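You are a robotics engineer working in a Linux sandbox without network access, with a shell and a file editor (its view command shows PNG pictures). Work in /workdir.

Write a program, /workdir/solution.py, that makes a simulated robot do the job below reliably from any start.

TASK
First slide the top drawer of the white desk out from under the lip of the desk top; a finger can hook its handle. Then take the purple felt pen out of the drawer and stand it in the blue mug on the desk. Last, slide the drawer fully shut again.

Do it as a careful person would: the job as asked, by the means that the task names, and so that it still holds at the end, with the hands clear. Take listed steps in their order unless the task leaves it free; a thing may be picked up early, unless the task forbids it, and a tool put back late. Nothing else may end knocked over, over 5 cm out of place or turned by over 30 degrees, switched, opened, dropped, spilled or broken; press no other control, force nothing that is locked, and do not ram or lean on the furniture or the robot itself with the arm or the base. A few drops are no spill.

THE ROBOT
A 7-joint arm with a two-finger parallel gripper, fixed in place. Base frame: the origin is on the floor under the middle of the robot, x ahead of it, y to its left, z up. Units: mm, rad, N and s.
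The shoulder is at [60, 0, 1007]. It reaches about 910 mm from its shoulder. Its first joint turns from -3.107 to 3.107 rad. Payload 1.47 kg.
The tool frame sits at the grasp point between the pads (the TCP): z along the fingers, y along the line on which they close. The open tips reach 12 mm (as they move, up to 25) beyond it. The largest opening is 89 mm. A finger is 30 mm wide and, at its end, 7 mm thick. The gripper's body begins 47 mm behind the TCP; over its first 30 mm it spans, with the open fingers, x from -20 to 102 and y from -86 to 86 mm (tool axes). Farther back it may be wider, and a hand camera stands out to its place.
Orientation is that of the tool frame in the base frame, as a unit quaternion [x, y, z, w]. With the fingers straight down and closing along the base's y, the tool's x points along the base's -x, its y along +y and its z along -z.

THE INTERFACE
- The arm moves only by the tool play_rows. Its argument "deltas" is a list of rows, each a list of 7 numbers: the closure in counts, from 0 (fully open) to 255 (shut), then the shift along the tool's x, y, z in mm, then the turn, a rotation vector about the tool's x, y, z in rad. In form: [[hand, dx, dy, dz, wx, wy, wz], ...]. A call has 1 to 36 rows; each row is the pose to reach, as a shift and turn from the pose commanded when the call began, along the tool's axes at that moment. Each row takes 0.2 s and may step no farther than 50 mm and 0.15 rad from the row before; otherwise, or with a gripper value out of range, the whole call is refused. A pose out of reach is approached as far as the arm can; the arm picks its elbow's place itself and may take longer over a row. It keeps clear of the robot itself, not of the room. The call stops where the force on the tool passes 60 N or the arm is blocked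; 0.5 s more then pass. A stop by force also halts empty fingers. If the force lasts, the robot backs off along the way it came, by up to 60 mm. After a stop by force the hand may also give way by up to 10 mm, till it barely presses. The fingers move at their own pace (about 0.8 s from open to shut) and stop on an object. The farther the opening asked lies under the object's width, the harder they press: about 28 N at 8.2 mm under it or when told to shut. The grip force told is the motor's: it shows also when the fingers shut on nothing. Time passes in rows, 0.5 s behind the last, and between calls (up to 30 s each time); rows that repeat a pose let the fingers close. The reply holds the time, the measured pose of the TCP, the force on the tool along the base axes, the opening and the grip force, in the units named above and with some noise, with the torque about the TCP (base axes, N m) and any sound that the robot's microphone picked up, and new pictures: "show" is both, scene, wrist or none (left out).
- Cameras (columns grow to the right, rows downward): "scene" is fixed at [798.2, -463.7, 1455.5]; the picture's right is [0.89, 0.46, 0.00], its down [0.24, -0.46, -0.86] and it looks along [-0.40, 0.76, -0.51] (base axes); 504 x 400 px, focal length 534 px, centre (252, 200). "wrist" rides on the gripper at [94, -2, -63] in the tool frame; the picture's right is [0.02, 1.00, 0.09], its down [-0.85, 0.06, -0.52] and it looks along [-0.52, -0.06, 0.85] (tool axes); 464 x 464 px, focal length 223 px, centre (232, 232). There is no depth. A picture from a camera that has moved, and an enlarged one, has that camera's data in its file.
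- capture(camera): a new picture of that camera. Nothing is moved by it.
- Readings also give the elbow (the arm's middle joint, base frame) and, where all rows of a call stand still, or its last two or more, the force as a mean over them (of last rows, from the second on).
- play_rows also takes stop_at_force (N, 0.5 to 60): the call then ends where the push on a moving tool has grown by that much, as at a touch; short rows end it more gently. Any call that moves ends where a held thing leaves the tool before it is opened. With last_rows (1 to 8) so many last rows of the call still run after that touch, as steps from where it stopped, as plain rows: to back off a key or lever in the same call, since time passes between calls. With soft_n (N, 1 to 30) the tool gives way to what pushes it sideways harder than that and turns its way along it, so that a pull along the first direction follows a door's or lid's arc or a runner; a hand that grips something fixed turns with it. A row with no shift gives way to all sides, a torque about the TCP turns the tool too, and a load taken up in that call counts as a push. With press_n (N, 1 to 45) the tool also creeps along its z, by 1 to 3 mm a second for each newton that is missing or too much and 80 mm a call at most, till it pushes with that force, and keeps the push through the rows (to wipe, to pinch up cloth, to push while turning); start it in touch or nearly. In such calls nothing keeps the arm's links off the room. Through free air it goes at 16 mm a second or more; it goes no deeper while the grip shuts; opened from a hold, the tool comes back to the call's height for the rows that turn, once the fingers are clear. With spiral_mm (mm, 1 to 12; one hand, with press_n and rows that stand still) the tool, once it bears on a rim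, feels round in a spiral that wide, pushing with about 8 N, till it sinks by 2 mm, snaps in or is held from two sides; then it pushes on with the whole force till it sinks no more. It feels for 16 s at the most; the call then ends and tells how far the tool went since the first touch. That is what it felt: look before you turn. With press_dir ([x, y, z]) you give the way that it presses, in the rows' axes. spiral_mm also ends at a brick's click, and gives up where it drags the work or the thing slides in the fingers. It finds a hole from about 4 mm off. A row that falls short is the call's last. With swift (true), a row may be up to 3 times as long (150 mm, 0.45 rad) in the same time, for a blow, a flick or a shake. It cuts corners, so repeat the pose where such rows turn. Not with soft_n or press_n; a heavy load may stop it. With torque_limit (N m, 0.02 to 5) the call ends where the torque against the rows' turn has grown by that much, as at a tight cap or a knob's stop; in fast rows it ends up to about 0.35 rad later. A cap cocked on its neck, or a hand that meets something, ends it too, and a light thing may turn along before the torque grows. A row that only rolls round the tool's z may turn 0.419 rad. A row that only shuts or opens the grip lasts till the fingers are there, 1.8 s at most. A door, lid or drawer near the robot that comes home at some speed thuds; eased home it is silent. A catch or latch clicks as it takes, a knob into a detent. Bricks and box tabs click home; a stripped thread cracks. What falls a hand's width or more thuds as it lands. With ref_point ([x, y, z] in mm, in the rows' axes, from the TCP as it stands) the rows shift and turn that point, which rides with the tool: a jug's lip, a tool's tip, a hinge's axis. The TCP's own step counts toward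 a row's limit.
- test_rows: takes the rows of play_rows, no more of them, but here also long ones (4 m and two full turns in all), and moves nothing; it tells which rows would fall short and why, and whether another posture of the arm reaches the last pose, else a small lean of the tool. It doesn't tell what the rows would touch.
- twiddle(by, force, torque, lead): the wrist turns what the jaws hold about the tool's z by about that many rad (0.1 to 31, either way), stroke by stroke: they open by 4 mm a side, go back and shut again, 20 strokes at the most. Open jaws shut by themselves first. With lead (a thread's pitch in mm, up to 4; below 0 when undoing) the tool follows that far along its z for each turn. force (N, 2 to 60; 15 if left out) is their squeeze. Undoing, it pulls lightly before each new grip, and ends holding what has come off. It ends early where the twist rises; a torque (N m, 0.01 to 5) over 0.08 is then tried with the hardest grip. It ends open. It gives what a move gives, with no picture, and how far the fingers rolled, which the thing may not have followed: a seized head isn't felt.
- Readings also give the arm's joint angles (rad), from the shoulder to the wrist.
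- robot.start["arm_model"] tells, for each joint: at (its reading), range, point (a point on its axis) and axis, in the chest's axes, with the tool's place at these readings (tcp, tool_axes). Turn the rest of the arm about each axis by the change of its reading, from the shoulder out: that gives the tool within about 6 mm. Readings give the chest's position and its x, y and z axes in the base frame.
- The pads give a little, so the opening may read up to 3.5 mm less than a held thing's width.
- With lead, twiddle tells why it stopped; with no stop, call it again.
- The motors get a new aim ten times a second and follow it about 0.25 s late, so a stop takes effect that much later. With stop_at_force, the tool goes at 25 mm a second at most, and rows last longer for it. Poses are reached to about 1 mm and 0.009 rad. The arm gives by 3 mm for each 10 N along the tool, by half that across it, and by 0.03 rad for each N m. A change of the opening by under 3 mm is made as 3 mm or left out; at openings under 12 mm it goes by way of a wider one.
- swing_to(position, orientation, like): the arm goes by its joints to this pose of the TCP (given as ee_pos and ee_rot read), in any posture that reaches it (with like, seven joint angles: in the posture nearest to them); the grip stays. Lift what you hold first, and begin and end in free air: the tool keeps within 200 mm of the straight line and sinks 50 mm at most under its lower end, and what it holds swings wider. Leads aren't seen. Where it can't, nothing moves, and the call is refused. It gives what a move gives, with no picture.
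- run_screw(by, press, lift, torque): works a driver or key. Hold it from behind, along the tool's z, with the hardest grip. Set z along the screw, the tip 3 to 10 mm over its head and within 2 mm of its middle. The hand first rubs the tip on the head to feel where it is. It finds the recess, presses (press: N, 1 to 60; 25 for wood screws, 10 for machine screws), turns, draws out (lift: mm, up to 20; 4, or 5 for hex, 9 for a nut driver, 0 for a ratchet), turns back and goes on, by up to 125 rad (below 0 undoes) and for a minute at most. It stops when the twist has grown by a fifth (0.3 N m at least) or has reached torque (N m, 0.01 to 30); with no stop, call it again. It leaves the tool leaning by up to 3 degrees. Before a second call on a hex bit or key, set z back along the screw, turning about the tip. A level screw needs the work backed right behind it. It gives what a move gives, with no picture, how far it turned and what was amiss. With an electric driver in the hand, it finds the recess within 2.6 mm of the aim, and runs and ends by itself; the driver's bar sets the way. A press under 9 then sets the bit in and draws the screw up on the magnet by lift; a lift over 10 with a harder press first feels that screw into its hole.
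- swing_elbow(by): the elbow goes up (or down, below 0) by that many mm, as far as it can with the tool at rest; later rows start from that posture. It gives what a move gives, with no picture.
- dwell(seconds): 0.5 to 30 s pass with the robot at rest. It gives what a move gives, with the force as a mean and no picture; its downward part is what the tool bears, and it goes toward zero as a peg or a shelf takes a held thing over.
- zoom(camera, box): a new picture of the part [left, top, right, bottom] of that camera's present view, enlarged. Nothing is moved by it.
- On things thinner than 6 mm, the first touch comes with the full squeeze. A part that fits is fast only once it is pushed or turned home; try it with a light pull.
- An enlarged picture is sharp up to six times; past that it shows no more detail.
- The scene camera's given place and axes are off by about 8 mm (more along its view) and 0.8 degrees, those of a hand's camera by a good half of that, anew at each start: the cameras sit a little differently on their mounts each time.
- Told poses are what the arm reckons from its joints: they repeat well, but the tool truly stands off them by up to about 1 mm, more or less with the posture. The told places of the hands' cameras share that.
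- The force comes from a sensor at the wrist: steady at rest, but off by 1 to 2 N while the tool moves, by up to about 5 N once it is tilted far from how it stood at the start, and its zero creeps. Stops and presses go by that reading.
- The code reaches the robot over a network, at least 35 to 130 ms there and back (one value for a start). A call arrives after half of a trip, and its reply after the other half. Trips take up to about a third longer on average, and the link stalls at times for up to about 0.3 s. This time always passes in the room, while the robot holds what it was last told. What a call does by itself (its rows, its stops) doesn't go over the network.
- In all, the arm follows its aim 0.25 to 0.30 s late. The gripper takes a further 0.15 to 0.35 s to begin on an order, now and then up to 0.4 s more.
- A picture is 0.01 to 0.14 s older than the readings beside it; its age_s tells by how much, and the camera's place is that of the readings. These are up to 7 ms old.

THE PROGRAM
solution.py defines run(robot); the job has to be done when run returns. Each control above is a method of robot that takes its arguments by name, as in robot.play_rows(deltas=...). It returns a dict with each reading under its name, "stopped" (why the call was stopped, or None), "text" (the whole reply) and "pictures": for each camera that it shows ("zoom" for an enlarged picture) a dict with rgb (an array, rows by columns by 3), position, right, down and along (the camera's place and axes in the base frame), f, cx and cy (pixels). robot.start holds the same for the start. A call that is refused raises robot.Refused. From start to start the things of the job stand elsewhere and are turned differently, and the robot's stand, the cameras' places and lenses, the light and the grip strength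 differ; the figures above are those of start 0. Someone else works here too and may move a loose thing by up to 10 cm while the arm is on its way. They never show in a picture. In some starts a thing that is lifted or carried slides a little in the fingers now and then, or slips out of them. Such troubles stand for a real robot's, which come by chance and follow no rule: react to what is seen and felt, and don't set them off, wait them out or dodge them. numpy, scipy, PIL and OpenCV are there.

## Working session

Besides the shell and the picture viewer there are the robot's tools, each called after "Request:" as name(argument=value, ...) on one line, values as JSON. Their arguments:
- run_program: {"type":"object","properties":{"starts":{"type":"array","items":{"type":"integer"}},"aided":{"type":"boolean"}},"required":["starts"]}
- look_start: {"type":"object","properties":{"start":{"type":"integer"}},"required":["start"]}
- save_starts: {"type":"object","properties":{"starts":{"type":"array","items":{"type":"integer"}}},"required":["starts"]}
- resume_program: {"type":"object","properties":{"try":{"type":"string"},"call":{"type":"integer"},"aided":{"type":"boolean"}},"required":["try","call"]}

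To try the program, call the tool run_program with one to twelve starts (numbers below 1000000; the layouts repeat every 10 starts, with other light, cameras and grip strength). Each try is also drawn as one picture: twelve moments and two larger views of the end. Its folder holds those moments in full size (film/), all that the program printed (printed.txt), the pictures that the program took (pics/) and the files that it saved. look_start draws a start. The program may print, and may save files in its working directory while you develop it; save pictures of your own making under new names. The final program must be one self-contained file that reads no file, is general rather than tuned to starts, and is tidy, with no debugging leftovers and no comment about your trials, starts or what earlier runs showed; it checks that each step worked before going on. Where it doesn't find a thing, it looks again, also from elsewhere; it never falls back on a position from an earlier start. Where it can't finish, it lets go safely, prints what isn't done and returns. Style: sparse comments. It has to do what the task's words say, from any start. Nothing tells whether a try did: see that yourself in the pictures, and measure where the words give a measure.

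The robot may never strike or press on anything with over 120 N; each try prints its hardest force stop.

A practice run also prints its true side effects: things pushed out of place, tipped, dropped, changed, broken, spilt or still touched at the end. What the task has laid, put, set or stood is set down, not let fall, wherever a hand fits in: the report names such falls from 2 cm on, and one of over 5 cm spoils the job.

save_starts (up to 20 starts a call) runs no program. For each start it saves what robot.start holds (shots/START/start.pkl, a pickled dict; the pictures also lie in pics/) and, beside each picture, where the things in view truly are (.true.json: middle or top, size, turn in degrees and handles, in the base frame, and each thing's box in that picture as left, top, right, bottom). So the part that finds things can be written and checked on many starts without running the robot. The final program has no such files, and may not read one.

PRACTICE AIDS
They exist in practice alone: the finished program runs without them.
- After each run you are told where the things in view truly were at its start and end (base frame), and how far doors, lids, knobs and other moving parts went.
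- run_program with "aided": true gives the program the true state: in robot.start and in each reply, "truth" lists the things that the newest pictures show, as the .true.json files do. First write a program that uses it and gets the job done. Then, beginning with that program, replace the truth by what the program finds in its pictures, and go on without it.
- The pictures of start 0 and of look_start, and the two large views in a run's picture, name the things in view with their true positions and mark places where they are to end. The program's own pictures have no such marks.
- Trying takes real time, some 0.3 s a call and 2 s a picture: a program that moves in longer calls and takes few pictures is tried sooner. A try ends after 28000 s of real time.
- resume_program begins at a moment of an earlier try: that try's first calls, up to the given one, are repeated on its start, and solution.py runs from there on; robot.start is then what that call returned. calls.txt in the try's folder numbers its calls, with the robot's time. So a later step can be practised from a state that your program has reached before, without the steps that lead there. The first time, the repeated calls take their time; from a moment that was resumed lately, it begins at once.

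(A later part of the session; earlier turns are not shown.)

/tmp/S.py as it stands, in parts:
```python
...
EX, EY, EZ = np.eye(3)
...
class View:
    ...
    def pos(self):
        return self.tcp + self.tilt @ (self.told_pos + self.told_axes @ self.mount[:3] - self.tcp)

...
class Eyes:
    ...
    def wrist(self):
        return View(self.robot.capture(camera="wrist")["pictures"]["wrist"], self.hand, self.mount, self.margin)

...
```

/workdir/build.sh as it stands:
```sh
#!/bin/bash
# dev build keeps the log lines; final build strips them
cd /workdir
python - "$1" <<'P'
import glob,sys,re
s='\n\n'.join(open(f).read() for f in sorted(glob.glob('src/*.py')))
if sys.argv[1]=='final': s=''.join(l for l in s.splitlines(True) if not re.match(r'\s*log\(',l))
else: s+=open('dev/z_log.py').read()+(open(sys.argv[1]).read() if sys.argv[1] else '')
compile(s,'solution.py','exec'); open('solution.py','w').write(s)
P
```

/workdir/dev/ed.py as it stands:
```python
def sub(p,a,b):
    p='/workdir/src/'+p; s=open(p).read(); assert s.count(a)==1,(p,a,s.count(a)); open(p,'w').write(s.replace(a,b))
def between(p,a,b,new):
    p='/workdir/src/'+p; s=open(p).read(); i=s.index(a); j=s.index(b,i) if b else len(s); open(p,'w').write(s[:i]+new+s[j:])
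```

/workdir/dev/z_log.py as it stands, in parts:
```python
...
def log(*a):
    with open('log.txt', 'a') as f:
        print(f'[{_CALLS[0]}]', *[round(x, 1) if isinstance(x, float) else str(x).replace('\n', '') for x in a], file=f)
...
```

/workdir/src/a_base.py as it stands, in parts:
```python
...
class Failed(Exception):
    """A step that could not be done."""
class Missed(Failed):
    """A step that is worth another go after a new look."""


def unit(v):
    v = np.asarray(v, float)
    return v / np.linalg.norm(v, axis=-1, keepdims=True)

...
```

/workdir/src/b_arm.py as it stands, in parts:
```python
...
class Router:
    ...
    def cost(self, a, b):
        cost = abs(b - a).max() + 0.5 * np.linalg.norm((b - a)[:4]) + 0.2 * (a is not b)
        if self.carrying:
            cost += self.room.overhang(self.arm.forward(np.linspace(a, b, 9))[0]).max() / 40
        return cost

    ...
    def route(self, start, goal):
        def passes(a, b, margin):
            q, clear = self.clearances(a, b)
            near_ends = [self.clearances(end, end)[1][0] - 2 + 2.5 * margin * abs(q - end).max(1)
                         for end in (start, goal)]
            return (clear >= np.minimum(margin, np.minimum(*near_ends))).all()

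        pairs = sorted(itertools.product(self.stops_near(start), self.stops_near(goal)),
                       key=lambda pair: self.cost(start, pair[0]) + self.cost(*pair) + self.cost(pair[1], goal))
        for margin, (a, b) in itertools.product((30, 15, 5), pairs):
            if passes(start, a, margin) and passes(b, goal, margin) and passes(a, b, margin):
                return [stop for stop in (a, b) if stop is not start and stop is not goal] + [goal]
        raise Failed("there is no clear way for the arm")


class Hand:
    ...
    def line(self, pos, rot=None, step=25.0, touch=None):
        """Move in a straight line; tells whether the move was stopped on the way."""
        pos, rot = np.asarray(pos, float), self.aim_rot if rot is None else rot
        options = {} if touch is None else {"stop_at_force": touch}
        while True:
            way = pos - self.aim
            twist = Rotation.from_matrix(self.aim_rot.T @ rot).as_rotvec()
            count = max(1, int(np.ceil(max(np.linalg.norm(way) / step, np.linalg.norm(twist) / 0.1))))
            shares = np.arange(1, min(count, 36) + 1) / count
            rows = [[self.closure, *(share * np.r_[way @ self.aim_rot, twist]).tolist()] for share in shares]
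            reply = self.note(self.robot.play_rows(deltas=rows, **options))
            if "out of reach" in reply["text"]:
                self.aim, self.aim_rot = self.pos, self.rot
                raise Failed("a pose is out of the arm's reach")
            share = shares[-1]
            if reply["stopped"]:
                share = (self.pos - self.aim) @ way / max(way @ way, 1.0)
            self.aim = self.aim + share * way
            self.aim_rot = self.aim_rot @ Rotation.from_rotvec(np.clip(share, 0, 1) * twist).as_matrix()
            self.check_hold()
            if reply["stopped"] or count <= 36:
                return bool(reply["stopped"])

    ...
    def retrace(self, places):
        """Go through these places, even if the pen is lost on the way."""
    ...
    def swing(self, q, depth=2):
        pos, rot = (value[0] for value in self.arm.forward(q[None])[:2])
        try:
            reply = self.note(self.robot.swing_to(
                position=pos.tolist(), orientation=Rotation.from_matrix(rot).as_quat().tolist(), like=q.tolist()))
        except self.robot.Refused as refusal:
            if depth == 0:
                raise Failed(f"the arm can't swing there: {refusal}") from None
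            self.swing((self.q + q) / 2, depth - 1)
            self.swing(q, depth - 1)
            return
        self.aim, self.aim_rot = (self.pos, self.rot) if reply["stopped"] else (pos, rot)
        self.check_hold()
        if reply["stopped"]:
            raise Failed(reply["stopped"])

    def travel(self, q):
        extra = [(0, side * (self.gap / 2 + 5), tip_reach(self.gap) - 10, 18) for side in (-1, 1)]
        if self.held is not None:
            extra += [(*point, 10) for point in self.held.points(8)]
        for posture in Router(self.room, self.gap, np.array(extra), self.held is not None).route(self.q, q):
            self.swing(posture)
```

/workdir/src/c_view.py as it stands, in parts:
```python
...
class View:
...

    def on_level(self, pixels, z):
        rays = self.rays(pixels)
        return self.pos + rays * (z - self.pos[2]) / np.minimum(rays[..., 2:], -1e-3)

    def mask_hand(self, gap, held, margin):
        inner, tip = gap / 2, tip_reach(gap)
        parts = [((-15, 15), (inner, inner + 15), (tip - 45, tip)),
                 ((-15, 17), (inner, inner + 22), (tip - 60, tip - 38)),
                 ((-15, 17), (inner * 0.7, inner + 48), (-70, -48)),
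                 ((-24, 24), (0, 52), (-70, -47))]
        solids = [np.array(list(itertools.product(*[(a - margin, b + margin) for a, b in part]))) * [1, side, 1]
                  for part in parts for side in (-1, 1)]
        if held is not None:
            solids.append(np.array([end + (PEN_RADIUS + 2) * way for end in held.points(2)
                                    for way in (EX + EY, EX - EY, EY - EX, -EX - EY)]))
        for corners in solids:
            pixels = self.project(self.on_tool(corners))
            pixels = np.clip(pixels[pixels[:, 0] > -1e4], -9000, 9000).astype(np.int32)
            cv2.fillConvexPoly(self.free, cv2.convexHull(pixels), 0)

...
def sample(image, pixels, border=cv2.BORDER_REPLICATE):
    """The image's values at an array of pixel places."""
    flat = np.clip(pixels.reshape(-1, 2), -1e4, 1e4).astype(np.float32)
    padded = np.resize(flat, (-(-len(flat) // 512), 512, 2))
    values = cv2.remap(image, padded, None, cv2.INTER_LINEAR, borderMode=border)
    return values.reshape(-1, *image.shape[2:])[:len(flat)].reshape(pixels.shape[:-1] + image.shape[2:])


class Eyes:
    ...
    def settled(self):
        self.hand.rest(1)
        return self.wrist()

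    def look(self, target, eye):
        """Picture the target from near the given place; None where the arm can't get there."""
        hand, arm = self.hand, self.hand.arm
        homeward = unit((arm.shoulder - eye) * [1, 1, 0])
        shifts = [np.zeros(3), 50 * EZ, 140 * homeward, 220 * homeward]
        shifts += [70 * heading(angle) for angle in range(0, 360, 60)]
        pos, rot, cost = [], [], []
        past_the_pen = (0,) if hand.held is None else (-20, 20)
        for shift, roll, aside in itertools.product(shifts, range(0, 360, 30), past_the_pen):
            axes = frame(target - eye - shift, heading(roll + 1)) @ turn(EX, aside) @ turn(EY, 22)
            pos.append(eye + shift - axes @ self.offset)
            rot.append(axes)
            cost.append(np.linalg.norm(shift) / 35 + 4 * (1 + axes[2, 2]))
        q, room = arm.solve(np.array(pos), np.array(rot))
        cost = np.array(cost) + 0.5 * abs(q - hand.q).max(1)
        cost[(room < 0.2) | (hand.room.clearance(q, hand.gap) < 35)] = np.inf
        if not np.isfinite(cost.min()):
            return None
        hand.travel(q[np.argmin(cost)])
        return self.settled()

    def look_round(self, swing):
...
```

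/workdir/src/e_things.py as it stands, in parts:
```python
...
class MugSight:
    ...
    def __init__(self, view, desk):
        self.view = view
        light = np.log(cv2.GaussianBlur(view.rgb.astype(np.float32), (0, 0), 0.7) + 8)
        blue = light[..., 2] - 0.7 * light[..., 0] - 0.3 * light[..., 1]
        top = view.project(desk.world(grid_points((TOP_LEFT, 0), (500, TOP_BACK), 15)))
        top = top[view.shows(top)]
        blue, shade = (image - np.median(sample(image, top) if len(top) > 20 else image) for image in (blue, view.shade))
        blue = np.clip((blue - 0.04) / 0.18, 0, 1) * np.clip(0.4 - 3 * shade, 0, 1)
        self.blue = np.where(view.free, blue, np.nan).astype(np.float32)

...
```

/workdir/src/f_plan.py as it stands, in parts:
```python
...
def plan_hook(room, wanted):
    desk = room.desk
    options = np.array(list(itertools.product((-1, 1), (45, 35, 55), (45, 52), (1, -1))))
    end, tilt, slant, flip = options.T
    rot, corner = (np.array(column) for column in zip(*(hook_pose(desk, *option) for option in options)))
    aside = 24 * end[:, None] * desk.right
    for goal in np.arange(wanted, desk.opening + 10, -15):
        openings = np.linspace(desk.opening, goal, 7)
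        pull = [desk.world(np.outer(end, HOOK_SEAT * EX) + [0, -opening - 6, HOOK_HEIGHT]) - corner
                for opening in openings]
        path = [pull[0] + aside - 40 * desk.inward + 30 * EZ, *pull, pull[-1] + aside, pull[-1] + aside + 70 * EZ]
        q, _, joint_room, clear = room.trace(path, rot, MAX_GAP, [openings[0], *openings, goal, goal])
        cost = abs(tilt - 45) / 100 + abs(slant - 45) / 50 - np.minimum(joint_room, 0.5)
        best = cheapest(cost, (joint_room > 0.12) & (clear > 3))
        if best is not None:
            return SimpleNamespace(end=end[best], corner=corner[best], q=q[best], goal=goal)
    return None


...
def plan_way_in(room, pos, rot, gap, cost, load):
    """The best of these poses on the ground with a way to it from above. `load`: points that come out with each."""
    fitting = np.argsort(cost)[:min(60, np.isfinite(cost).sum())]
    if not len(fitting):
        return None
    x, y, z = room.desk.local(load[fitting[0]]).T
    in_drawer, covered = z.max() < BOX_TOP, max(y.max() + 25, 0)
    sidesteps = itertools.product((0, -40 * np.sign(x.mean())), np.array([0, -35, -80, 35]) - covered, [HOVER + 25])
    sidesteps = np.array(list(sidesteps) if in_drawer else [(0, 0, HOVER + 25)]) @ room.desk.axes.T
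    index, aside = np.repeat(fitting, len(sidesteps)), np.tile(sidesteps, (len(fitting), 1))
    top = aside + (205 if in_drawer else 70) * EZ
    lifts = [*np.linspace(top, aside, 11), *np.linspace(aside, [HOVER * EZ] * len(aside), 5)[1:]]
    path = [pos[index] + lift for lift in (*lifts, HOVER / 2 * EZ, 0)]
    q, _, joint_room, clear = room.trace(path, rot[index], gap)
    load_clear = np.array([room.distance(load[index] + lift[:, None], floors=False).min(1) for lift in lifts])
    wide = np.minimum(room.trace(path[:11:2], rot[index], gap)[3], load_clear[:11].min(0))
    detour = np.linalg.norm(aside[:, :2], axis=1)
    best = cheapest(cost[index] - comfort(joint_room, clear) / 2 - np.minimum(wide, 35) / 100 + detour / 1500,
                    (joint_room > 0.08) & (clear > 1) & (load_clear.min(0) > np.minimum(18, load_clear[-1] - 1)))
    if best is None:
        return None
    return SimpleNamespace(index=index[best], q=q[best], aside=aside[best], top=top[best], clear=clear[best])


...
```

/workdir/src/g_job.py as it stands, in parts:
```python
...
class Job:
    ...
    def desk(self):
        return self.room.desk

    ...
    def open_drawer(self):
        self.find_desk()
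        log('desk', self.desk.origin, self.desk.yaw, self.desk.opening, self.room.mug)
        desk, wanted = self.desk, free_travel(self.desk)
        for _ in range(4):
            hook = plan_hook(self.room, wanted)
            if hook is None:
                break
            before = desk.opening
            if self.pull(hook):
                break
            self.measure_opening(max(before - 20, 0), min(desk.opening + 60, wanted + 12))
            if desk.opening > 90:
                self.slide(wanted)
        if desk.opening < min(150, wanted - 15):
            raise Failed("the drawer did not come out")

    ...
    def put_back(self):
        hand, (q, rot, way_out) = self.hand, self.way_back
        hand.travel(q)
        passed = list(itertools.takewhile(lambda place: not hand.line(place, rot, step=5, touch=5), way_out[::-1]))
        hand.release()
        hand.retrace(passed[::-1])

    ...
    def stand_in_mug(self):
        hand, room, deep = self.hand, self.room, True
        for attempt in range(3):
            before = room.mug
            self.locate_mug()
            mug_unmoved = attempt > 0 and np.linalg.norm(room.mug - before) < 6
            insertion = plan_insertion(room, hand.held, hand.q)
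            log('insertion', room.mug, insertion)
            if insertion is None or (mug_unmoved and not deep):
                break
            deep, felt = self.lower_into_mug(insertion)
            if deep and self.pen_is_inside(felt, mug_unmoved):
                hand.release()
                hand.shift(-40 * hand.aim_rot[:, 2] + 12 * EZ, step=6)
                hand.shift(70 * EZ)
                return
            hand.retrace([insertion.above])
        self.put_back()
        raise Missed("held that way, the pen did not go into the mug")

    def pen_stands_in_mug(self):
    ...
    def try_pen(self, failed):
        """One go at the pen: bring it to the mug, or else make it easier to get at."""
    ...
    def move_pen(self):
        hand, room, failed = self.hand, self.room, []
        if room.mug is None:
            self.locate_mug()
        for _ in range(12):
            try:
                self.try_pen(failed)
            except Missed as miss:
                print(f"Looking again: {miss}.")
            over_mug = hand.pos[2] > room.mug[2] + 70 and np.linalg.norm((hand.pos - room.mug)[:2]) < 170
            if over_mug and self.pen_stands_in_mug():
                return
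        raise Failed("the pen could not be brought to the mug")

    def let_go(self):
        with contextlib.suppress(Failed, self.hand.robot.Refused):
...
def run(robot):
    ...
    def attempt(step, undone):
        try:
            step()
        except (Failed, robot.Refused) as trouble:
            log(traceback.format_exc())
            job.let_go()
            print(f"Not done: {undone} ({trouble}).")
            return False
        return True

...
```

```bash
cd /workdir/dev && python - <<'P'
from ed import *
sub('a_base.py','''    """A step that is worth another go after a new look."""
''','''    """A step that is worth another go after a new look."""


class NoWay(Missed):
    """A pose that the arm can't get to."""
''')
sub('b_arm.py','raise Failed("there is no clear way for the arm")','raise NoWay("there is no clear way for the arm")')
sub('b_arm.py','''raise Failed("a pose is out of the arm's reach")''','''raise NoWay("a pose is out of the arm's reach")''')
sub('b_arm.py','''raise Failed(f"the arm can't swing there: {refusal}") from None''','''raise NoWay(f"the arm can't swing there: {refusal}") from None''')
between('c_view.py','    def on_level(self','    def mask_hand','')
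sub('c_view.py','''        if not np.isfinite(cost.min()):
            return None
        hand.travel(q[np.argmin(cost)])
        return self.settled()
''','''        if np.isfinite(cost.min()):
            with contextlib.suppress(NoWay):
                hand.travel(q[np.argmin(cost)])
                return self.settled()
        return None
''')
sub('e_things.py','''        blue, shade = (image - np.median(sample(image, top) if len(top) > 20 else image) for image in (blue, view.shade))
''','''        blue, shade = (image - np.median(sample(image, top) if len(top) > 20 else image)
                       for image in (blue, view.shade))
''')
sub('f_plan.py','    end, tilt, slant, flip = options.T\n','    end, tilt, slant, _ = options.T\n')
sub('f_plan.py',', top=top[best], clear=clear[best])',', top=top[best])')
sub('g_job.py','''            hand.retrace([insertion.above])
        self.put_back()
        raise Missed''','''            hand.retrace([insertion.above])
        raise Missed''')
sub('g_job.py','''                print(f"Looking again: {miss}.")
''','''                print(f"Looking again: {miss}.")
                if hand.held is not None:
                    self.put_back()
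''')
P
sed -n '/def put_back/,/def lower_into/p' ../src/g_job.py
```

```text
    def put_back(self):
        hand, (q, rot, way_out) = self.hand, self.way_back
        hand.travel(q)
        passed = list(itertools.takewhile(lambda place: not hand.line(place, rot, step=5, touch=5), way_out[::-1]))
        hand.release()
        hand.retrace(passed[::-1])

    def lower_into_mug(self, insertion):
```

```bash
cd /workdir/dev && python - <<'P'
from ed import *
sub('g_job.py','''            try:
                self.try_pen(failed)
            except Missed as miss:
                print(f"Looking again: {miss}.")
                if hand.held is not None:
                    self.put_back()
            over_mug = hand.pos[2] > room.mug[2] + 70 and np.linalg.norm((hand.pos - room.mug)[:2]) < 170
            if over_mug and self.pen_stands_in_mug():
''','''            try:
                if hand.held is not None:
                    self.put_back()
                self.try_pen(failed)
            except Missed as miss:
                print(f"Looking again: {miss}.")
            over_mug = hand.pos[2] > room.mug[2] + 70 and np.linalg.norm((hand.pos - room.mug)[:2]) < 170
            if over_mug and hand.held is None and self.pen_stands_in_mug():
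''')
P
cat > i_hook.py <<'E'

# test injection: the first pull ends early, as if the finger had slipped out
import os
_N = int(os.getcwd().split('start')[-1])
_pull = Job.pull
_DONE = []
def _short(self, hook):
    if _DONE:
        return _pull(self, hook)
    _DONE.append(1)
    mode = (_N // 10) % 4
    if mode == 0:
        hook.goal = self.desk.opening + 40; _pull(self, hook); return False
    if mode == 1:
        hook.goal = self.desk.opening + 130; _pull(self, hook); return False
    if mode == 2:
        # no pressing in: the finger really slips out
        shift = self.hand.shift; n = [0]
        def weak(way, **kw):
            n[0] += 1
            if n[0] == 8: way = way + 22 * hook.end * self.desk.right
            return shift(way, **kw)
        self.hand.shift = weak
        try: return _pull(self, hook)
        finally: self.hand.shift = shift
    if mode == 3:
        hook.corner = hook.corner - 22 * EZ
        return _pull(self, hook)
Job.pull = _short
_mo = Job.measure_opening
def _mo2(self, a, b):
    _mo(self, a, b); log('OPENING', a, b, self.desk.opening)
Job.measure_opening = _mo2
_sl = Job.slide
def _sl2(self, w):
    r = _sl(self, w); log('SLID', w, r, self.desk.opening); self.eyes.wrist(); return r
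Job.slide = _sl2
E
cd .. && ./build.sh dev/i_hook.py
```

```text
(no output)
```

Request:
run_program(starts=[0,3,11,15,100,107,112,118], aided=true)

```text
start 0: the program ran to its end; ended at 222 s after 129 calls; force stops 0; side effects: none; picture: runs/027_start0/film.png
truly, at the start (base frame, mm): top desk drawer middle [620.0, 552.0, 586.0], slid to 0.0 (shut 0.0, open 374.0); mug middle [722.0, 362.0, 804.0], turned 78.0 degrees
truly, at the end (base frame, mm): top desk drawer middle [620.0, 552.0, 586.0], slid to -0.0 (shut 0.0, open 374.0); felt pen middle [717.0, 354.0, 823.0], turned 84.0 degrees; mug middle [723.0, 362.0, 804.0], turned 78.0 degrees; packing tape roll middle [519.0, 595.0, 779.0], turned -172.0 degrees
truly, parts that move: top desk drawer slides from 0 (shut) to 374 (open) mm: 0 at the start, 0 to 346.6 on the way, -0 at the end; middle desk drawer slides from 0 (shut) to 374 (open) mm: 0 at the start, 0 to 0 on the way, 0 at the end

start 3: the program ran to its end; ended at 202 s after 127 calls; force stops 0; side effects: none; picture: runs/027_start3/film.png
truly, at the start (base frame, mm): top desk drawer middle [249.0, 613.0, 581.0], slid to 70.4 (shut 0.0, open 374.0); felt pen middle [134.0, 523.0, 520.0], turned -25.0 degrees; mug middle [284.0, 663.0, 798.0], turned -117.0 degrees; packing tape roll middle [115.0, 598.0, 774.0], turned -69.0 degrees
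truly, at the end (base frame, mm): top desk drawer middle [248.0, 683.0, 581.0], slid to -0.0 (shut 0.0, open 374.0); felt pen middle [301.0, 681.0, 817.0], turned 13.0 degrees; mug middle [284.0, 663.0, 798.0], turned -117.0 degrees; packing tape roll middle [115.0, 598.0, 774.0], turned -69.0 degrees
truly, parts that move: top desk drawer slides from 0 (shut) to 374 (open) mm: 70.4 at the start, -0 to 249.9 on the way, -0 at the end

start 11: the program ran to its end; ended at 204 s after 121 calls; force stops 0; side effects: none; picture: runs/027_start11/film.png
truly, at the start (base frame, mm): top desk drawer middle [612.0, 515.0, 596.0], slid to 45.9 (shut 0.0, open 374.0); mug middle [671.0, 422.0, 814.0], turned 51.0 degrees
truly, at the end (base frame, mm): top desk drawer middle [641.0, 551.0, 596.0], slid to -0.0 (shut 0.0, open 374.0); felt pen middle [668.0, 415.0, 833.0], turned 17.0 degrees; mug middle [671.0, 422.0, 814.0], turned 51.0 degrees; packing tape roll middle [530.0, 592.0, 789.0], turned -127.0 degrees; playing card pack middle [708.0, 581.0, 775.0], turned -109.0 degrees
truly, parts that move: top desk drawer slides from 0 (shut) to 374 (open) mm: 45.9 at the start, -0 to 363.5 on the way, -0 at the end; left chair armrest slides from -30 (shut) to 30 (open) mm: -0.1 at the start, -0.1 to -0.1 on the way, -0.1 at the end; middle desk drawer slides from 0 (shut) to 374 (open) mm: 0 at the start, 0 to 0 on the way, 0 at the end

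start 15: the program ran to its end; ended at 207 s after 120 calls; force stops 0; side effects: none; picture: runs/027_start15/film.png
truly, at the start (base frame, mm): top desk drawer middle [507.0, 236.0, 583.0], slid to 36.4 (shut 0.0, open 374.0); felt pen middle [620.0, 211.0, 523.0], turned -5.0 degrees; mug middle [779.0, 404.0, 801.0], turned -23.0 degrees; playing card pack middle [570.0, 374.0, 763.0], turned -106.0 degrees; packing tape roll middle [452.0, 165.0, 776.0], turned -78.0 degrees
truly, at the end (base frame, mm): top desk drawer middle [510.0, 272.0, 583.0], slid to -0.0 (shut 0.0, open 374.0); felt pen middle [772.0, 410.0, 820.0], turned -165.0 degrees; mug middle [779.0, 404.0, 801.0], turned -23.0 degrees; packing tape roll middle [452.0, 165.0, 776.0], turned -78.0 degrees; playing card pack middle [570.0, 374.0, 763.0], turned -106.0 degrees
truly, parts that move: top desk drawer slides from 0 (shut) to 374 (open) mm: 36.4 at the start, -0 to 363 on the way, -0 at the end; middle desk drawer slides from 0 (shut) to 374 (open) mm: 0 at the start, 0 to 0 on the way, 0 at the end; left chair armrest slides from -30 (shut) to 30 (open) mm: -0.1 at the start, -0.1 to -0.1 on the way, -0.1 at the end; desk light switch turns from -5 (shut) to 5 (open) degrees: 5 at the start, 5 to 5 on the way, 5 at the end

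start 100: the program ran to its end; ended at 219 s after 129 calls; force stops 0; side effects: none; picture: runs/027_start100/film.png
truly, at the start (base frame, mm): top desk drawer middle [620.0, 552.0, 586.0], slid to 0.0 (shut 0.0, open 374.0); mug middle [722.0, 362.0, 804.0], turned 78.0 degrees; packing tape roll middle [519.0, 595.0, 779.0], turned -172.0 degrees
truly, at the end (base frame, mm): top desk drawer middle [620.0, 552.0, 586.0], slid to -0.0 (shut 0.0, open 374.0); felt pen middle [721.0, 353.0, 823.0], turned 80.0 degrees; mug middle [722.0, 362.0, 804.0], turned 78.0 degrees; packing tape roll middle [519.0, 595.0, 779.0], turned -172.0 degrees
truly, parts that move: top desk drawer slides from 0 (shut) to 374 (open) mm: 0 at the start, 0 to 345.3 on the way, -0 at the end; middle desk drawer slides from 0 (shut) to 374 (open) mm: 0 at the start, 0 to 0 on the way, 0 at the end; left chair armrest slides from -30 (shut) to 30 (open) mm: -0.1 at the start, -0.1 to -0.1 on the way, -0.1 at the end

start 107: the program ran to its end; ended at 209 s after 129 calls; force stops 0; side effects: none; picture: runs/027_start107/film.png
truly, at the start (base frame, mm): top desk drawer middle [465.0, 476.0, 599.0], slid to 0.0 (shut 0.0, open 374.0); mug middle [661.0, 571.0, 816.0], turned -28.0 degrees
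truly, at the end (base frame, mm): top desk drawer middle [465.0, 476.0, 599.0], slid to -0.0 (shut 0.0, open 374.0); felt pen middle [649.0, 589.0, 835.0], turned -107.0 degrees; mug middle [661.0, 572.0, 816.0], turned -28.0 degrees; packing tape roll middle [441.0, 397.0, 792.0], turned -90.0 degrees
truly, parts that move: top desk drawer slides from 0 (shut) to 374 (open) mm: 0 at the start, 0 to 365.4 on the way, -0 at the end; middle desk drawer slides from 0 (shut) to 374 (open) mm: 0 at the start, 0 to 0 on the way, 0 at the end

start 112: the program ran to its end; ended at 173 s after 106 calls; force stops 0; side effects: none; picture: runs/027_start112/film.png
truly, at the start (base frame, mm): top desk drawer middle [695.0, 257.0, 586.0], slid to 0.0 (shut 0.0, open 374.0); mug middle [667.0, 122.0, 804.0], turned -87.0 degrees
truly, at the end (base frame, mm): top desk drawer middle [695.0, 257.0, 586.0], slid to -0.0 (shut 0.0, open 374.0); felt pen middle [672.0, 147.0, 823.0], turned -121.0 degrees; mug middle [667.0, 122.0, 804.0], turned -87.0 degrees; packing tape roll middle [574.0, 292.0, 780.0], turned 89.0 degrees
truly, parts that move: top desk drawer slides from 0 (shut) to 374 (open) mm: 0 at the start, 0 to 318.4 on the way, -0 at the end; middle desk drawer slides from 0 (shut) to 374 (open) mm: 0 at the start, 0 to 0 on the way, 0 at the end; left chair armrest slides from -30 (shut) to 30 (open) mm: -0.1 at the start, -0.1 to -0.1 on the way, -0.1 at the end

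start 118: the program ran to its end; ended at 207 s after 128 calls; force stops 0; side effects: none; picture: runs/027_start118/film.png
truly, at the start (base frame, mm): top desk drawer middle [534.0, -105.0, 586.0], slid to 0.0 (shut 0.0, open 374.0); mug middle [821.0, -161.0, 804.0], turned 38.0 degrees; packing tape roll middle [469.0, -57.0, 780.0], turned -152.0 degrees; playing card pack middle [602.0, -4.0, 766.0], turned -109.0 degrees
truly, at the end (base frame, mm): top desk drawer middle [534.0, -105.0, 586.0], slid to -0.0 (shut 0.0, open 374.0); felt pen middle [818.0, -193.0, 831.0], turned -68.0 degrees; mug middle [821.0, -161.0, 804.0], turned 38.0 degrees; packing tape roll middle [469.0, -57.0, 780.0], turned -152.0 degrees; playing card pack middle [602.0, -4.0, 766.0], turned -109.0 degrees
truly, parts that move: top desk drawer slides from 0 (shut) to 374 (open) mm: 0 at the start, 0 to 363.7 on the way, -0 at the end; middle desk drawer slides from 0 (shut) to 374 (open) mm: 0 at the start, 0 to 0 on the way, 0 at the end
```

```bash
cd /workdir && for d in runs/027_*; do echo == $d; grep -E "seat|OPENING|SLID|STOPPED|SOUND|desk \[" $d/log.txt | cut -c1-120; cat $d/printed.txt; done; cat runs/027_start3/log.txt | grep -v share | cut -c1-150 | head -50
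```

```text
== runs/027_start0
[24] desk [498.6 421.4 758.1] -43.1 -0.1 [719.  345.1 758.1]
[31] seat True [117.2  -4.5 -64. ] [ 3.1  0.4 -1.2]
[46] OPENING 0 99.6 40.0
[53] seat True [117.2 -44.8 -63.7] [ 2.7  0.9 -1.5]
[121] SLID 0 True 0
[129] OPENING -4 40 -1.0
== runs/027_start100
[24] desk [498.  421.4 756.1] -42.6 -0.1 [718.5 346.4 756.1]
[31] seat True [116.5  -6.7 -64. ] [ 0.5 -0.8 -0.4]
[47] OPENING 0 148.9 71.5
[54] seat True [116.2 -74.  -63.9] [ 0.5 -1.2 -0.6]
[121] SLID 0 True 0
[129] OPENING -4 40 0.5
== runs/027_start107
[24] desk [481.6 299.4 768.5] 5.3 0.2 [646.9 585.  768.5]
[31] seat True [-115.9   -7.2  -64.1] [-1.3 -0.7  0.8]
[47] OPENING 0 150.0 65.0
[54] seat True [-115.7  -66.8  -64.7] [-1.1 -0.1  0.2]
[122] SLID 0 True 1.8
[129] OPENING -4 40 0.5
== runs/027_start11
[24] desk [528.3 412.6 766.4] -38.9 45.9 [659.6 410.3 766.4]
[31] seat True [116.6 -51.9 -63.8] [ 0.3 -1.1 -0.5]
[48] OPENING 25.9 234.9 175.4
[59] SLID 365.0 True 364.9
[113] SLID 0 True 0.2
[121] OPENING -4 40 -1.0
== runs/027_start112
[24] desk [560.2 139.  756.1] -49.1 0.0 [667.7 139.8 756.1]
[30] seat True [124.4  -5.9 -63.6] [ 0.5 -1.4 -0.3]
[95] SOUND heard: thud
[98] SLID 0 True 0
[106] OPENING -4 40 -0.5
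== runs/027_start118
[24] desk [ 406.8 -229.3  755.6] -45.8 0.3 [ 809.  -171.2  755.6]
[31] seat True [-123.4   -7.9  -64.9] [-0.9  0.3  0.3]
[44] OPENING 0 91.2 0.5
[51] seat True [-115.9   -7.1  -64.8] [ 1.2  2.3 -0.1]
[121] SLID 0 True 1.7
[128] OPENING -4 40 1.0
== runs/027_start15
[24] desk [496.1  93.8 751.8] -4.6 37.2 [764.6 410.7 751.8]
[30] seat True [-115.8  -42.4  -64.5] [-1.9  1.8  0.9]
[46] OPENING 17.2 226.7 167.7
[57] SLID 365.0 True 364.6
[113] SLID 0 True 0.8
[120] OPENING -4 40 -0.5
== runs/027_start3
[24] desk [249.4 504.7 750.5] 0.6 70.4 [291.6 680.7 750.5]
[30] seat True [116.2 -73.9 -63.4] [ 1.3  0.5 -0.2]
[44] OPENING 50.4 169.7 109.4
[44] SLID 251.0 False 109.4
[51] seat True [ 116.7 -112.2  -63.7] [ 0.5 -0.4 -0.5]
[119] SLID 0 True 0
[127] OPENING -4 40 -1.0
[1] TRUTH 4 [('top desk drawer', 70.4), ('felt pen', [134.0, 523.0, 520.0]), ('mug', [284.0, 663.0, 798.0])]
[5] TRUTH 3 [('top desk drawer', 70.4), ('felt pen', [134.0, 523.0, 520.0]), ('mug', [284.0, 663.0, 798.0])]
[8] TRUTH 3 [('top desk drawer', 70.4), ('felt pen', [134.0, 523.0, 520.0]), ('mug', [284.0, 663.0, 798.0])]
[11] TRUTH 3 [('top desk drawer', 70.4), ('felt pen', [134.0, 523.0, 520.0]), ('mug', [284.0, 663.0, 798.0])]
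[14] TRUTH 3 [('top desk drawer', 70.4), ('felt pen', [134.0, 523.0, 520.0]), ('mug', [284.0, 663.0, 798.0])]
[15] TRUTH 3 [('top desk drawer', 70.4), ('felt pen', [134.0, 523.0, 520.0]), ('mug', [284.0, 663.0, 798.0])]
[18] TRUTH 4 [('top desk drawer', 70.4), ('felt pen', [134.0, 523.0, 520.0]), ('mug', [284.0, 663.0, 798.0])]
[21] TRUTH 4 [('top desk drawer', 70.4), ('felt pen', [134.0, 523.0, 520.0]), ('mug', [284.0, 663.0, 798.0])]
[24] TRUTH 4 [('top desk drawer', 70.4), ('felt pen', [134.0, 523.0, 520.0]), ('mug', [284.0, 663.0, 798.0])]
[24] mug [291.6 680.7 750.5] 7.7 5.6
[24] desk [249.4 504.7 750.5] 0.6 70.4 [291.6 680.7 750.5]
[30] seat True [116.2 -73.9 -63.4] [ 1.3  0.5 -0.2]
[31] pull [116.  -73.7 -63.5] [ 6.   0.8 -2. ]
[32] pull [115.8 -82.2 -63.8] [ 9.2  1.2 -3. ]
[33] pull [115.8 -89.8 -63.6] [10.6  1.4 -3.4]
[34] pull [ 115.6 -102.3  -63.6] [10.1  0.9 -4.1]
[35] pull [ 115.7 -114.7  -63.6] [ 8.9  1.2 -3. ]
[41] TRUTH 4 [('top desk drawer', 109.2), ('felt pen', [135.0, 484.0, 520.0]), ('mug', [284.0, 663.0, 798.0])]
[44] TRUTH 4 [('top desk drawer', 109.2), ('felt pen', [135.0, 484.0, 520.0]), ('mug', [284.0, 663.0, 798.0])]
[44] OPENING 50.4 169.7 109.4
[44] SLID 251.0 False 109.4
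[45] TRUTH 4 [('top desk drawer', 109.2), ('felt pen', [135.0, 484.0, 520.0]), ('mug', [284.0, 663.0, 798.0])]
[51] seat True [ 116.7 -112.2  -63.7] [ 0.5 -0.4 -0.5]
[52] pull [ 116.3 -111.6  -63.5] [ 5.8  0.5 -2.4]
[53] pull [ 115.7 -119.7  -63.8] [ 9.5  1.  -3.5]
[54] pull [ 115.7 -127.7  -63.6] [10.9  0.6 -4.9]
[55] pull [ 115.9 -140.1  -63.7] [ 8.4  0.5 -4.1]
[56] pull [ 115.8 -159.6  -63.8] [ 8.3  1.  -3.2]
[57] pull [ 115.8 -199.9  -63.8] [ 9.5  0.7 -3.4]
[58] pull [ 115.8 -254.9  -63.5] [ 8.   0.5 -3.5]
[65] TRUTH 10 [('top desk drawer', 248.3), ('felt pen', [136.0, 345.0, 520.0]), ('mug', [284.0, 663.0, 798.0]), ('felt pen', [286.0, 429.0, 520.0]), (
[65] pen [[ -54.3 -186.7 -230.5] [-176.6 -127.3 -230.5]] namespace(index=np.int64(119), q=array([ 1.2,  0.1, -0. ,  2.4,  0. ,  0.8,  1.6]), aside=arr
[69] TRUTH 10 [('top desk drawer', 248.3), ('felt pen', [136.0, 345.0, 520.0]), ('mug', [284.0, 663.0, 798.0]), ('felt pen', [132.0, 426.0, 520.0]), (
[69] again [[-0.2  0.  -0. ] [-0.4 -0.4 -0. ]]
[74] TRUTH 9 [('top desk drawer', 248.3), ('felt pen', [136.0, 345.0, 520.0]), ('mug', [284.0, 663.0, 798.0]), ('felt pen', [132.0, 426.0, 520.0]), ('
[74] cap [3.2 3.4 3.4 3.4 3.6 3.3 3.2 3.3 3.3] [58.5 58.2 57.3 55.8 53.5 53.2 53.  53.1 52.9]
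[76] floor [ 0.2 -0.3  1.4] 24.5 [ 0.4 -0.5  0.9]
[78] floor [ 0.2 -0.3  0.9] 15.1 [ 0.3 -0.4  0.7]
[79] gripped 11.5 [ 0.2 -0.3  0.6]
[80] TRUTH 8 [('top desk drawer', 248.3), ('felt pen', [136.0, 345.0, 520.0]), ('mug', [284.0, 663.0, 798.0]), ('felt pen', [132.0, 426.0, 520.0]), ('
[80] view 0
[86] TRUTH 10 [('top desk drawer', 248.3), ('felt pen', [176.0, 381.0, 787.0]), ('mug', [284.0, 663.0, 798.0]), ('felt pen', [132.0, 426.0, 520.0]), (
[86] view 0 11.5
[90] TRUTH 5 [('top desk drawer', 248.3), ('felt pen', [172.0, 574.0, 993.0]), ('mug', [284.0, 663.0, 798.0])]
[90] mug [291.6 681.1 750.5] 6.6 5.9
[90] insertion [291.6 681.1 750.5] namespace(q=array([ 1.5,  0.9,  0. ,  1. , -1.2,  1.4,  1.9]), above=array([309.7, 681.1, 963.2]), pos=array([290. 
[94] TRUTH 6 [('top desk drawer', 248.3), ('felt pen', [320.0, 681.0, 932.0]), ('mug', [284.0, 663.0, 798.0])]
[94] hover 0 11.5
[96] down False False [ 0.1  0.1 -2.6] [-1.5  0.  -0.1] 11.5
[98] TRUTH 7 [('top desk drawer', 248.3), ('felt pen', [300.0, 681.0, 827.0]), ('mug', [284.0, 663.0, 798.0])]
```

```bash
cd /workdir && for d in $(grep -l thud runs/02[1-7]_*/log.txt); do echo == $d; grep -E "push|home|SOUND" $d | cut -c1-120; done | head -90
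```

```text
== runs/021_start376951/log.txt
[91] push 350.2 [ -0.9 -28.3   4.5]
[92] push 48.3 [ -4.1 -27.8  12.1]
[93] push 24.7 [ -3.9 -28.   12.4]
[94] home 9.0 [ -4.2 -28.5  12.6]
[95] home 4.0 [ -4.5 -28.5  12.2]
[96] SOUND heard: thud
[96] home 0.3 [ -5.1 -29.9  12.7]
[97] home 0.2 [ -6.7 -41.8  17.9]
== runs/021_start778820/log.txt
[91] push 321.2 [ 0.3 -2.6 -0.7]
[92] push 35.4 [ 0.4 -3.1 -0.3]
[93] push 12.7 [ 0.5 -2.8 -0.6]
[94] home 4.6 [ 0.1 -3.2 -0.2]
[95] SOUND heard: thud
[95] home 0.3 [-0.1 -3.2 -0.3]
[96] home 0.0 [ -1.9 -15.3   4.8]
== runs/022_start104/log.txt
[94] push 225.0 [ 0.1 -0.4 -0.2]
[95] push 34.9 [-0.1 -0.4  0.2]
[96] push 12.3 [ 0.2 -0.6 -0.4]
[97] home 4.8 [ 0.4 -0.6 -0.3]
[98] SOUND heard: thud
[98] home 0.7 [-0.6 -2.9  0.4]
[99] home 0.6 [ -1.3 -12.6   4.6]
== runs/023_start201/log.txt
[103] push 342.8 [ 0.4 -7.9  0.6]
[104] push 38.2 [-0.9 -7.7  3.1]
[105] push 15.6 [-1.1 -7.8  3.2]
[106] home 4.7 [-1.  -8.2  3.4]
[107] SOUND heard: thud
[107] home 0.8 [ -1.9 -10.7   4. ]
[108] home 0.7 [ -3.2 -20.5   8.2]
== runs/023_start209/log.txt
[106] push 308.3 [-0.6 -5.4  0.4]
[107] push 38.9 [ 0.6 -5.5  0.2]
[108] push 16.4 [ 0.4 -4.9  0.1]
[109] home 4.1 [ 0.  -5.4  0.4]
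[110] SOUND heard: thud
[110] home 0.3 [ 0.  -5.2  0.3]
[111] home 0.0 [ -2.6 -13.2   4. ]
== runs/026_start262442/log.txt
[91] push 296.9 [-1.  -8.3  0.1]
[92] push 39.3 [-1.  -8.3  0.6]
[93] push 16.9 [-1.  -8.7  0.6]
[94] home 5.3 [-0.2 -8.4  1.1]
[95] SOUND heard: thud
[95] home -0.0 [-0.5 -8.5  1.4]
[96] home -0.6 [ -2.8 -17.3   4.8]
== runs/026_start776839/log.txt
[95] push 311.9 [ -3.2 -11.4   0.9]
[96] push 42.7 [ -2.3 -11.2   3.5]
[97] push 19.7 [ -2.2 -11.2   3.6]
[98] home 5.0 [ -2.2 -11.2   3.3]
[99] SOUND heard: thud
[99] home -0.5 [ -2.3 -11.3   3.3]
[100] home -0.9 [ -3.9 -18.6   7. ]
== runs/026_start834820/log.txt
[91] push 320.7 [-0.4 -4.2  0.9]
[92] push 36.8 [-0.2 -4.   0.9]
[93] push 13.4 [ 0.1 -3.5 -1.1]
[94] home 5.1 [ 0.1 -3.8 -0.4]
[95] home 0.9 [ 0.6 -3.8 -0.2]
[96] SOUND heard: thud
[96] home -0.9 [ -1.2 -10.8   2.5]
[97] home -1.0 [ -3.4 -23.3   8.8]
== runs/027_start112/log.txt
[91] push 293.0 [-0.1 -0.4  0.1]
[92] push 34.2 [0.1 0.3 0.6]
[93] push 11.9 [-0.  -0.5 -0.2]
[94] home 5.0 [ 0.6 -0.8  0.5]
[95] SOUND heard: thud
[95] home 0.4 [ 0.2 -0.5 -0.1]
[96] home -0.2 [ -1.6 -10.8   4.5]
```

```bash
cd /workdir/dev && python - <<'P'
from ed import *
sub('g_job.py','''        for _ in range(4):
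            hook = plan_hook''','''        for attempt in range(4):
            hook = plan_hook''')
sub('g_job.py','            if desk.opening > 90:\n','            if attempt > 0 and desk.opening > 90:\n')
P
cat > i_fail.py <<'E'

# test injection: failures with the pen in the hand
import os
_N = int(os.getcwd().split('start')[-1])
_DONE = []
if _N % 2 == 0:
    _fm = find_mug
    def find_mug(views, desk):
        return _fm(views, desk) if len(views) > 1 else None
else:
    _lower = Job.lower_into_mug
    def _l2(self, ins):
        if not _DONE:
            _DONE.append(1); raise NoWay('injected')
        return _lower(self, ins)
    Job.lower_into_mug = _l2
E
cd .. && ./build.sh dev/i_fail.py
```

```text
(no output)
```

Request:
run_program(starts=[2,8,7,9], aided=true)

```text
start 2: the program ran to its end; ended at 199 s after 115 calls; force stops 0; side effects: none; picture: runs/028_start2/film.png
truly, at the start (base frame, mm): top desk drawer middle [695.0, 257.0, 586.0], slid to 0.0 (shut 0.0, open 374.0); mug middle [667.0, 122.0, 804.0], turned -87.0 degrees; packing tape roll middle [574.0, 292.0, 780.0], turned 89.0 degrees
truly, at the end (base frame, mm): top desk drawer middle [695.0, 257.0, 586.0], slid to -0.0 (shut 0.0, open 374.0); mug middle [667.0, 122.0, 804.0], turned -87.0 degrees; packing tape roll middle [574.0, 292.0, 780.0], turned 89.0 degrees; playing card pack middle [803.0, 354.0, 765.0], turned -138.0 degrees
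truly, parts that move: top desk drawer slides from 0 (shut) to 374 (open) mm: 0 at the start, 0 to 316 on the way, -0 at the end; middle desk drawer slides from 0 (shut) to 374 (open) mm: 0 at the start, 0 to 0 on the way, 0 at the end; left chair armrest slides from -30 (shut) to 30 (open) mm: -0.1 at the start, -0.1 to -0.1 on the way, -0.1 at the end
Not done: standing the pen in the mug (the blue mug was not found).

start 8: the program ran to its end; ended at 209 s after 117 calls; force stops 0; side effects: none; picture: runs/028_start8/film.png
truly, at the start (base frame, mm): top desk drawer middle [534.0, -105.0, 586.0], slid to 0.0 (shut 0.0, open 374.0); mug middle [821.0, -161.0, 804.0], turned 38.0 degrees; packing tape roll middle [469.0, -57.0, 780.0], turned -152.0 degrees
truly, at the end (base frame, mm): top desk drawer middle [534.0, -105.0, 586.0], slid to -0.0 (shut 0.0, open 374.0); mug middle [821.0, -161.0, 804.0], turned 38.0 degrees; packing tape roll middle [469.0, -57.0, 780.0], turned -152.0 degrees; playing card pack middle [602.0, -4.0, 766.0], turned -109.0 degrees
truly, parts that move: top desk drawer slides from 0 (shut) to 374 (open) mm: 0 at the start, 0 to 363 on the way, -0 at the end; middle desk drawer slides from 0 (shut) to 374 (open) mm: 0 at the start, 0 to 0 on the way, 0 at the end
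Not done: standing the pen in the mug (the blue mug was not found).

start 7: the program ran to its end; ended at 255 s after 141 calls; force stops 0; side effects: none; picture: runs/028_start7/film.png
truly, at the start (base frame, mm): top desk drawer middle [465.0, 476.0, 599.0], slid to 0.0 (shut 0.0, open 374.0); mug middle [661.0, 571.0, 816.0], turned -28.0 degrees; packing tape roll middle [441.0, 397.0, 792.0], turned -90.0 degrees
truly, at the end (base frame, mm): top desk drawer middle [465.0, 476.0, 599.0], slid to -0.0 (shut 0.0, open 374.0); felt pen middle [653.0, 586.0, 836.0], turned -123.0 degrees; mug middle [661.0, 571.0, 816.0], turned -28.0 degrees; packing tape roll middle [441.0, 397.0, 792.0], turned -90.0 degrees
truly, parts that move: top desk drawer slides from 0 (shut) to 374 (open) mm: 0 at the start, 0 to 365.8 on the way, -0 at the end; middle desk drawer slides from 0 (shut) to 374 (open) mm: 0 at the start, 0 to 0 on the way, 0 at the end
Looking again: injected.

start 9: the program ran to its end; ended at 270 s after 146 calls; force stops 0; side effects: none; picture: runs/028_start9/film.png
truly, at the start (base frame, mm): top desk drawer middle [695.0, -278.0, 591.0], slid to 0.0 (shut 0.0, open 374.0); mug middle [584.0, -407.0, 808.0], turned -36.0 degrees
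truly, at the end (base frame, mm): top desk drawer middle [695.0, -278.0, 591.0], slid to -0.0 (shut 0.0, open 374.0); felt pen middle [579.0, -396.0, 828.0], turned 166.0 degrees; mug middle [584.0, -407.0, 808.0], turned -36.0 degrees; packing tape roll middle [590.0, -214.0, 785.0], turned -155.0 degrees
truly, parts that move: top desk drawer slides from 0 (shut) to 374 (open) mm: 0 at the start, 0 to 331.9 on the way, -0 at the end; middle desk drawer slides from 0 (shut) to 374 (open) mm: 0 at the start, 0 to 0 on the way, 0 at the end; left chair armrest slides from -30 (shut) to 30 (open) mm: -0.1 at the start, -0.1 to -0.1 on the way, -0.1 at the end
Looking again: injected.
```

```bash
cd /workdir/dev && python - <<'P'
from ed import *
sub('g_job.py','        except (Failed, robot.Refused) as trouble:\n','        except (Failed, robot.Refused, ValueError, cv2.error) as trouble:\n')
P
cd .. && ./build.sh final && cp solution.py /workdir/dev/final_v1.py && tail -22 solution.py
```

```text
    def let_go(self):
        with contextlib.suppress(Failed, self.hand.robot.Refused):
            if self.hand.held is not None:
                self.put_back()
            self.hand.line(self.hand.pos + 80 * EZ, step=5, touch=8)


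def run(robot):
    job = Job(robot)

    def attempt(step, undone):
        try:
            step()
        except (Failed, robot.Refused, ValueError, cv2.error) as trouble:
            job.let_go()
            print(f"Not done: {undone} ({trouble}).")
            return False
        return True

    if attempt(job.open_drawer, "opening the drawer and the steps after it"):
        attempt(job.move_pen, "standing the pen in the mug")
        attempt(job.shut_drawer, "shutting the drawer")
```

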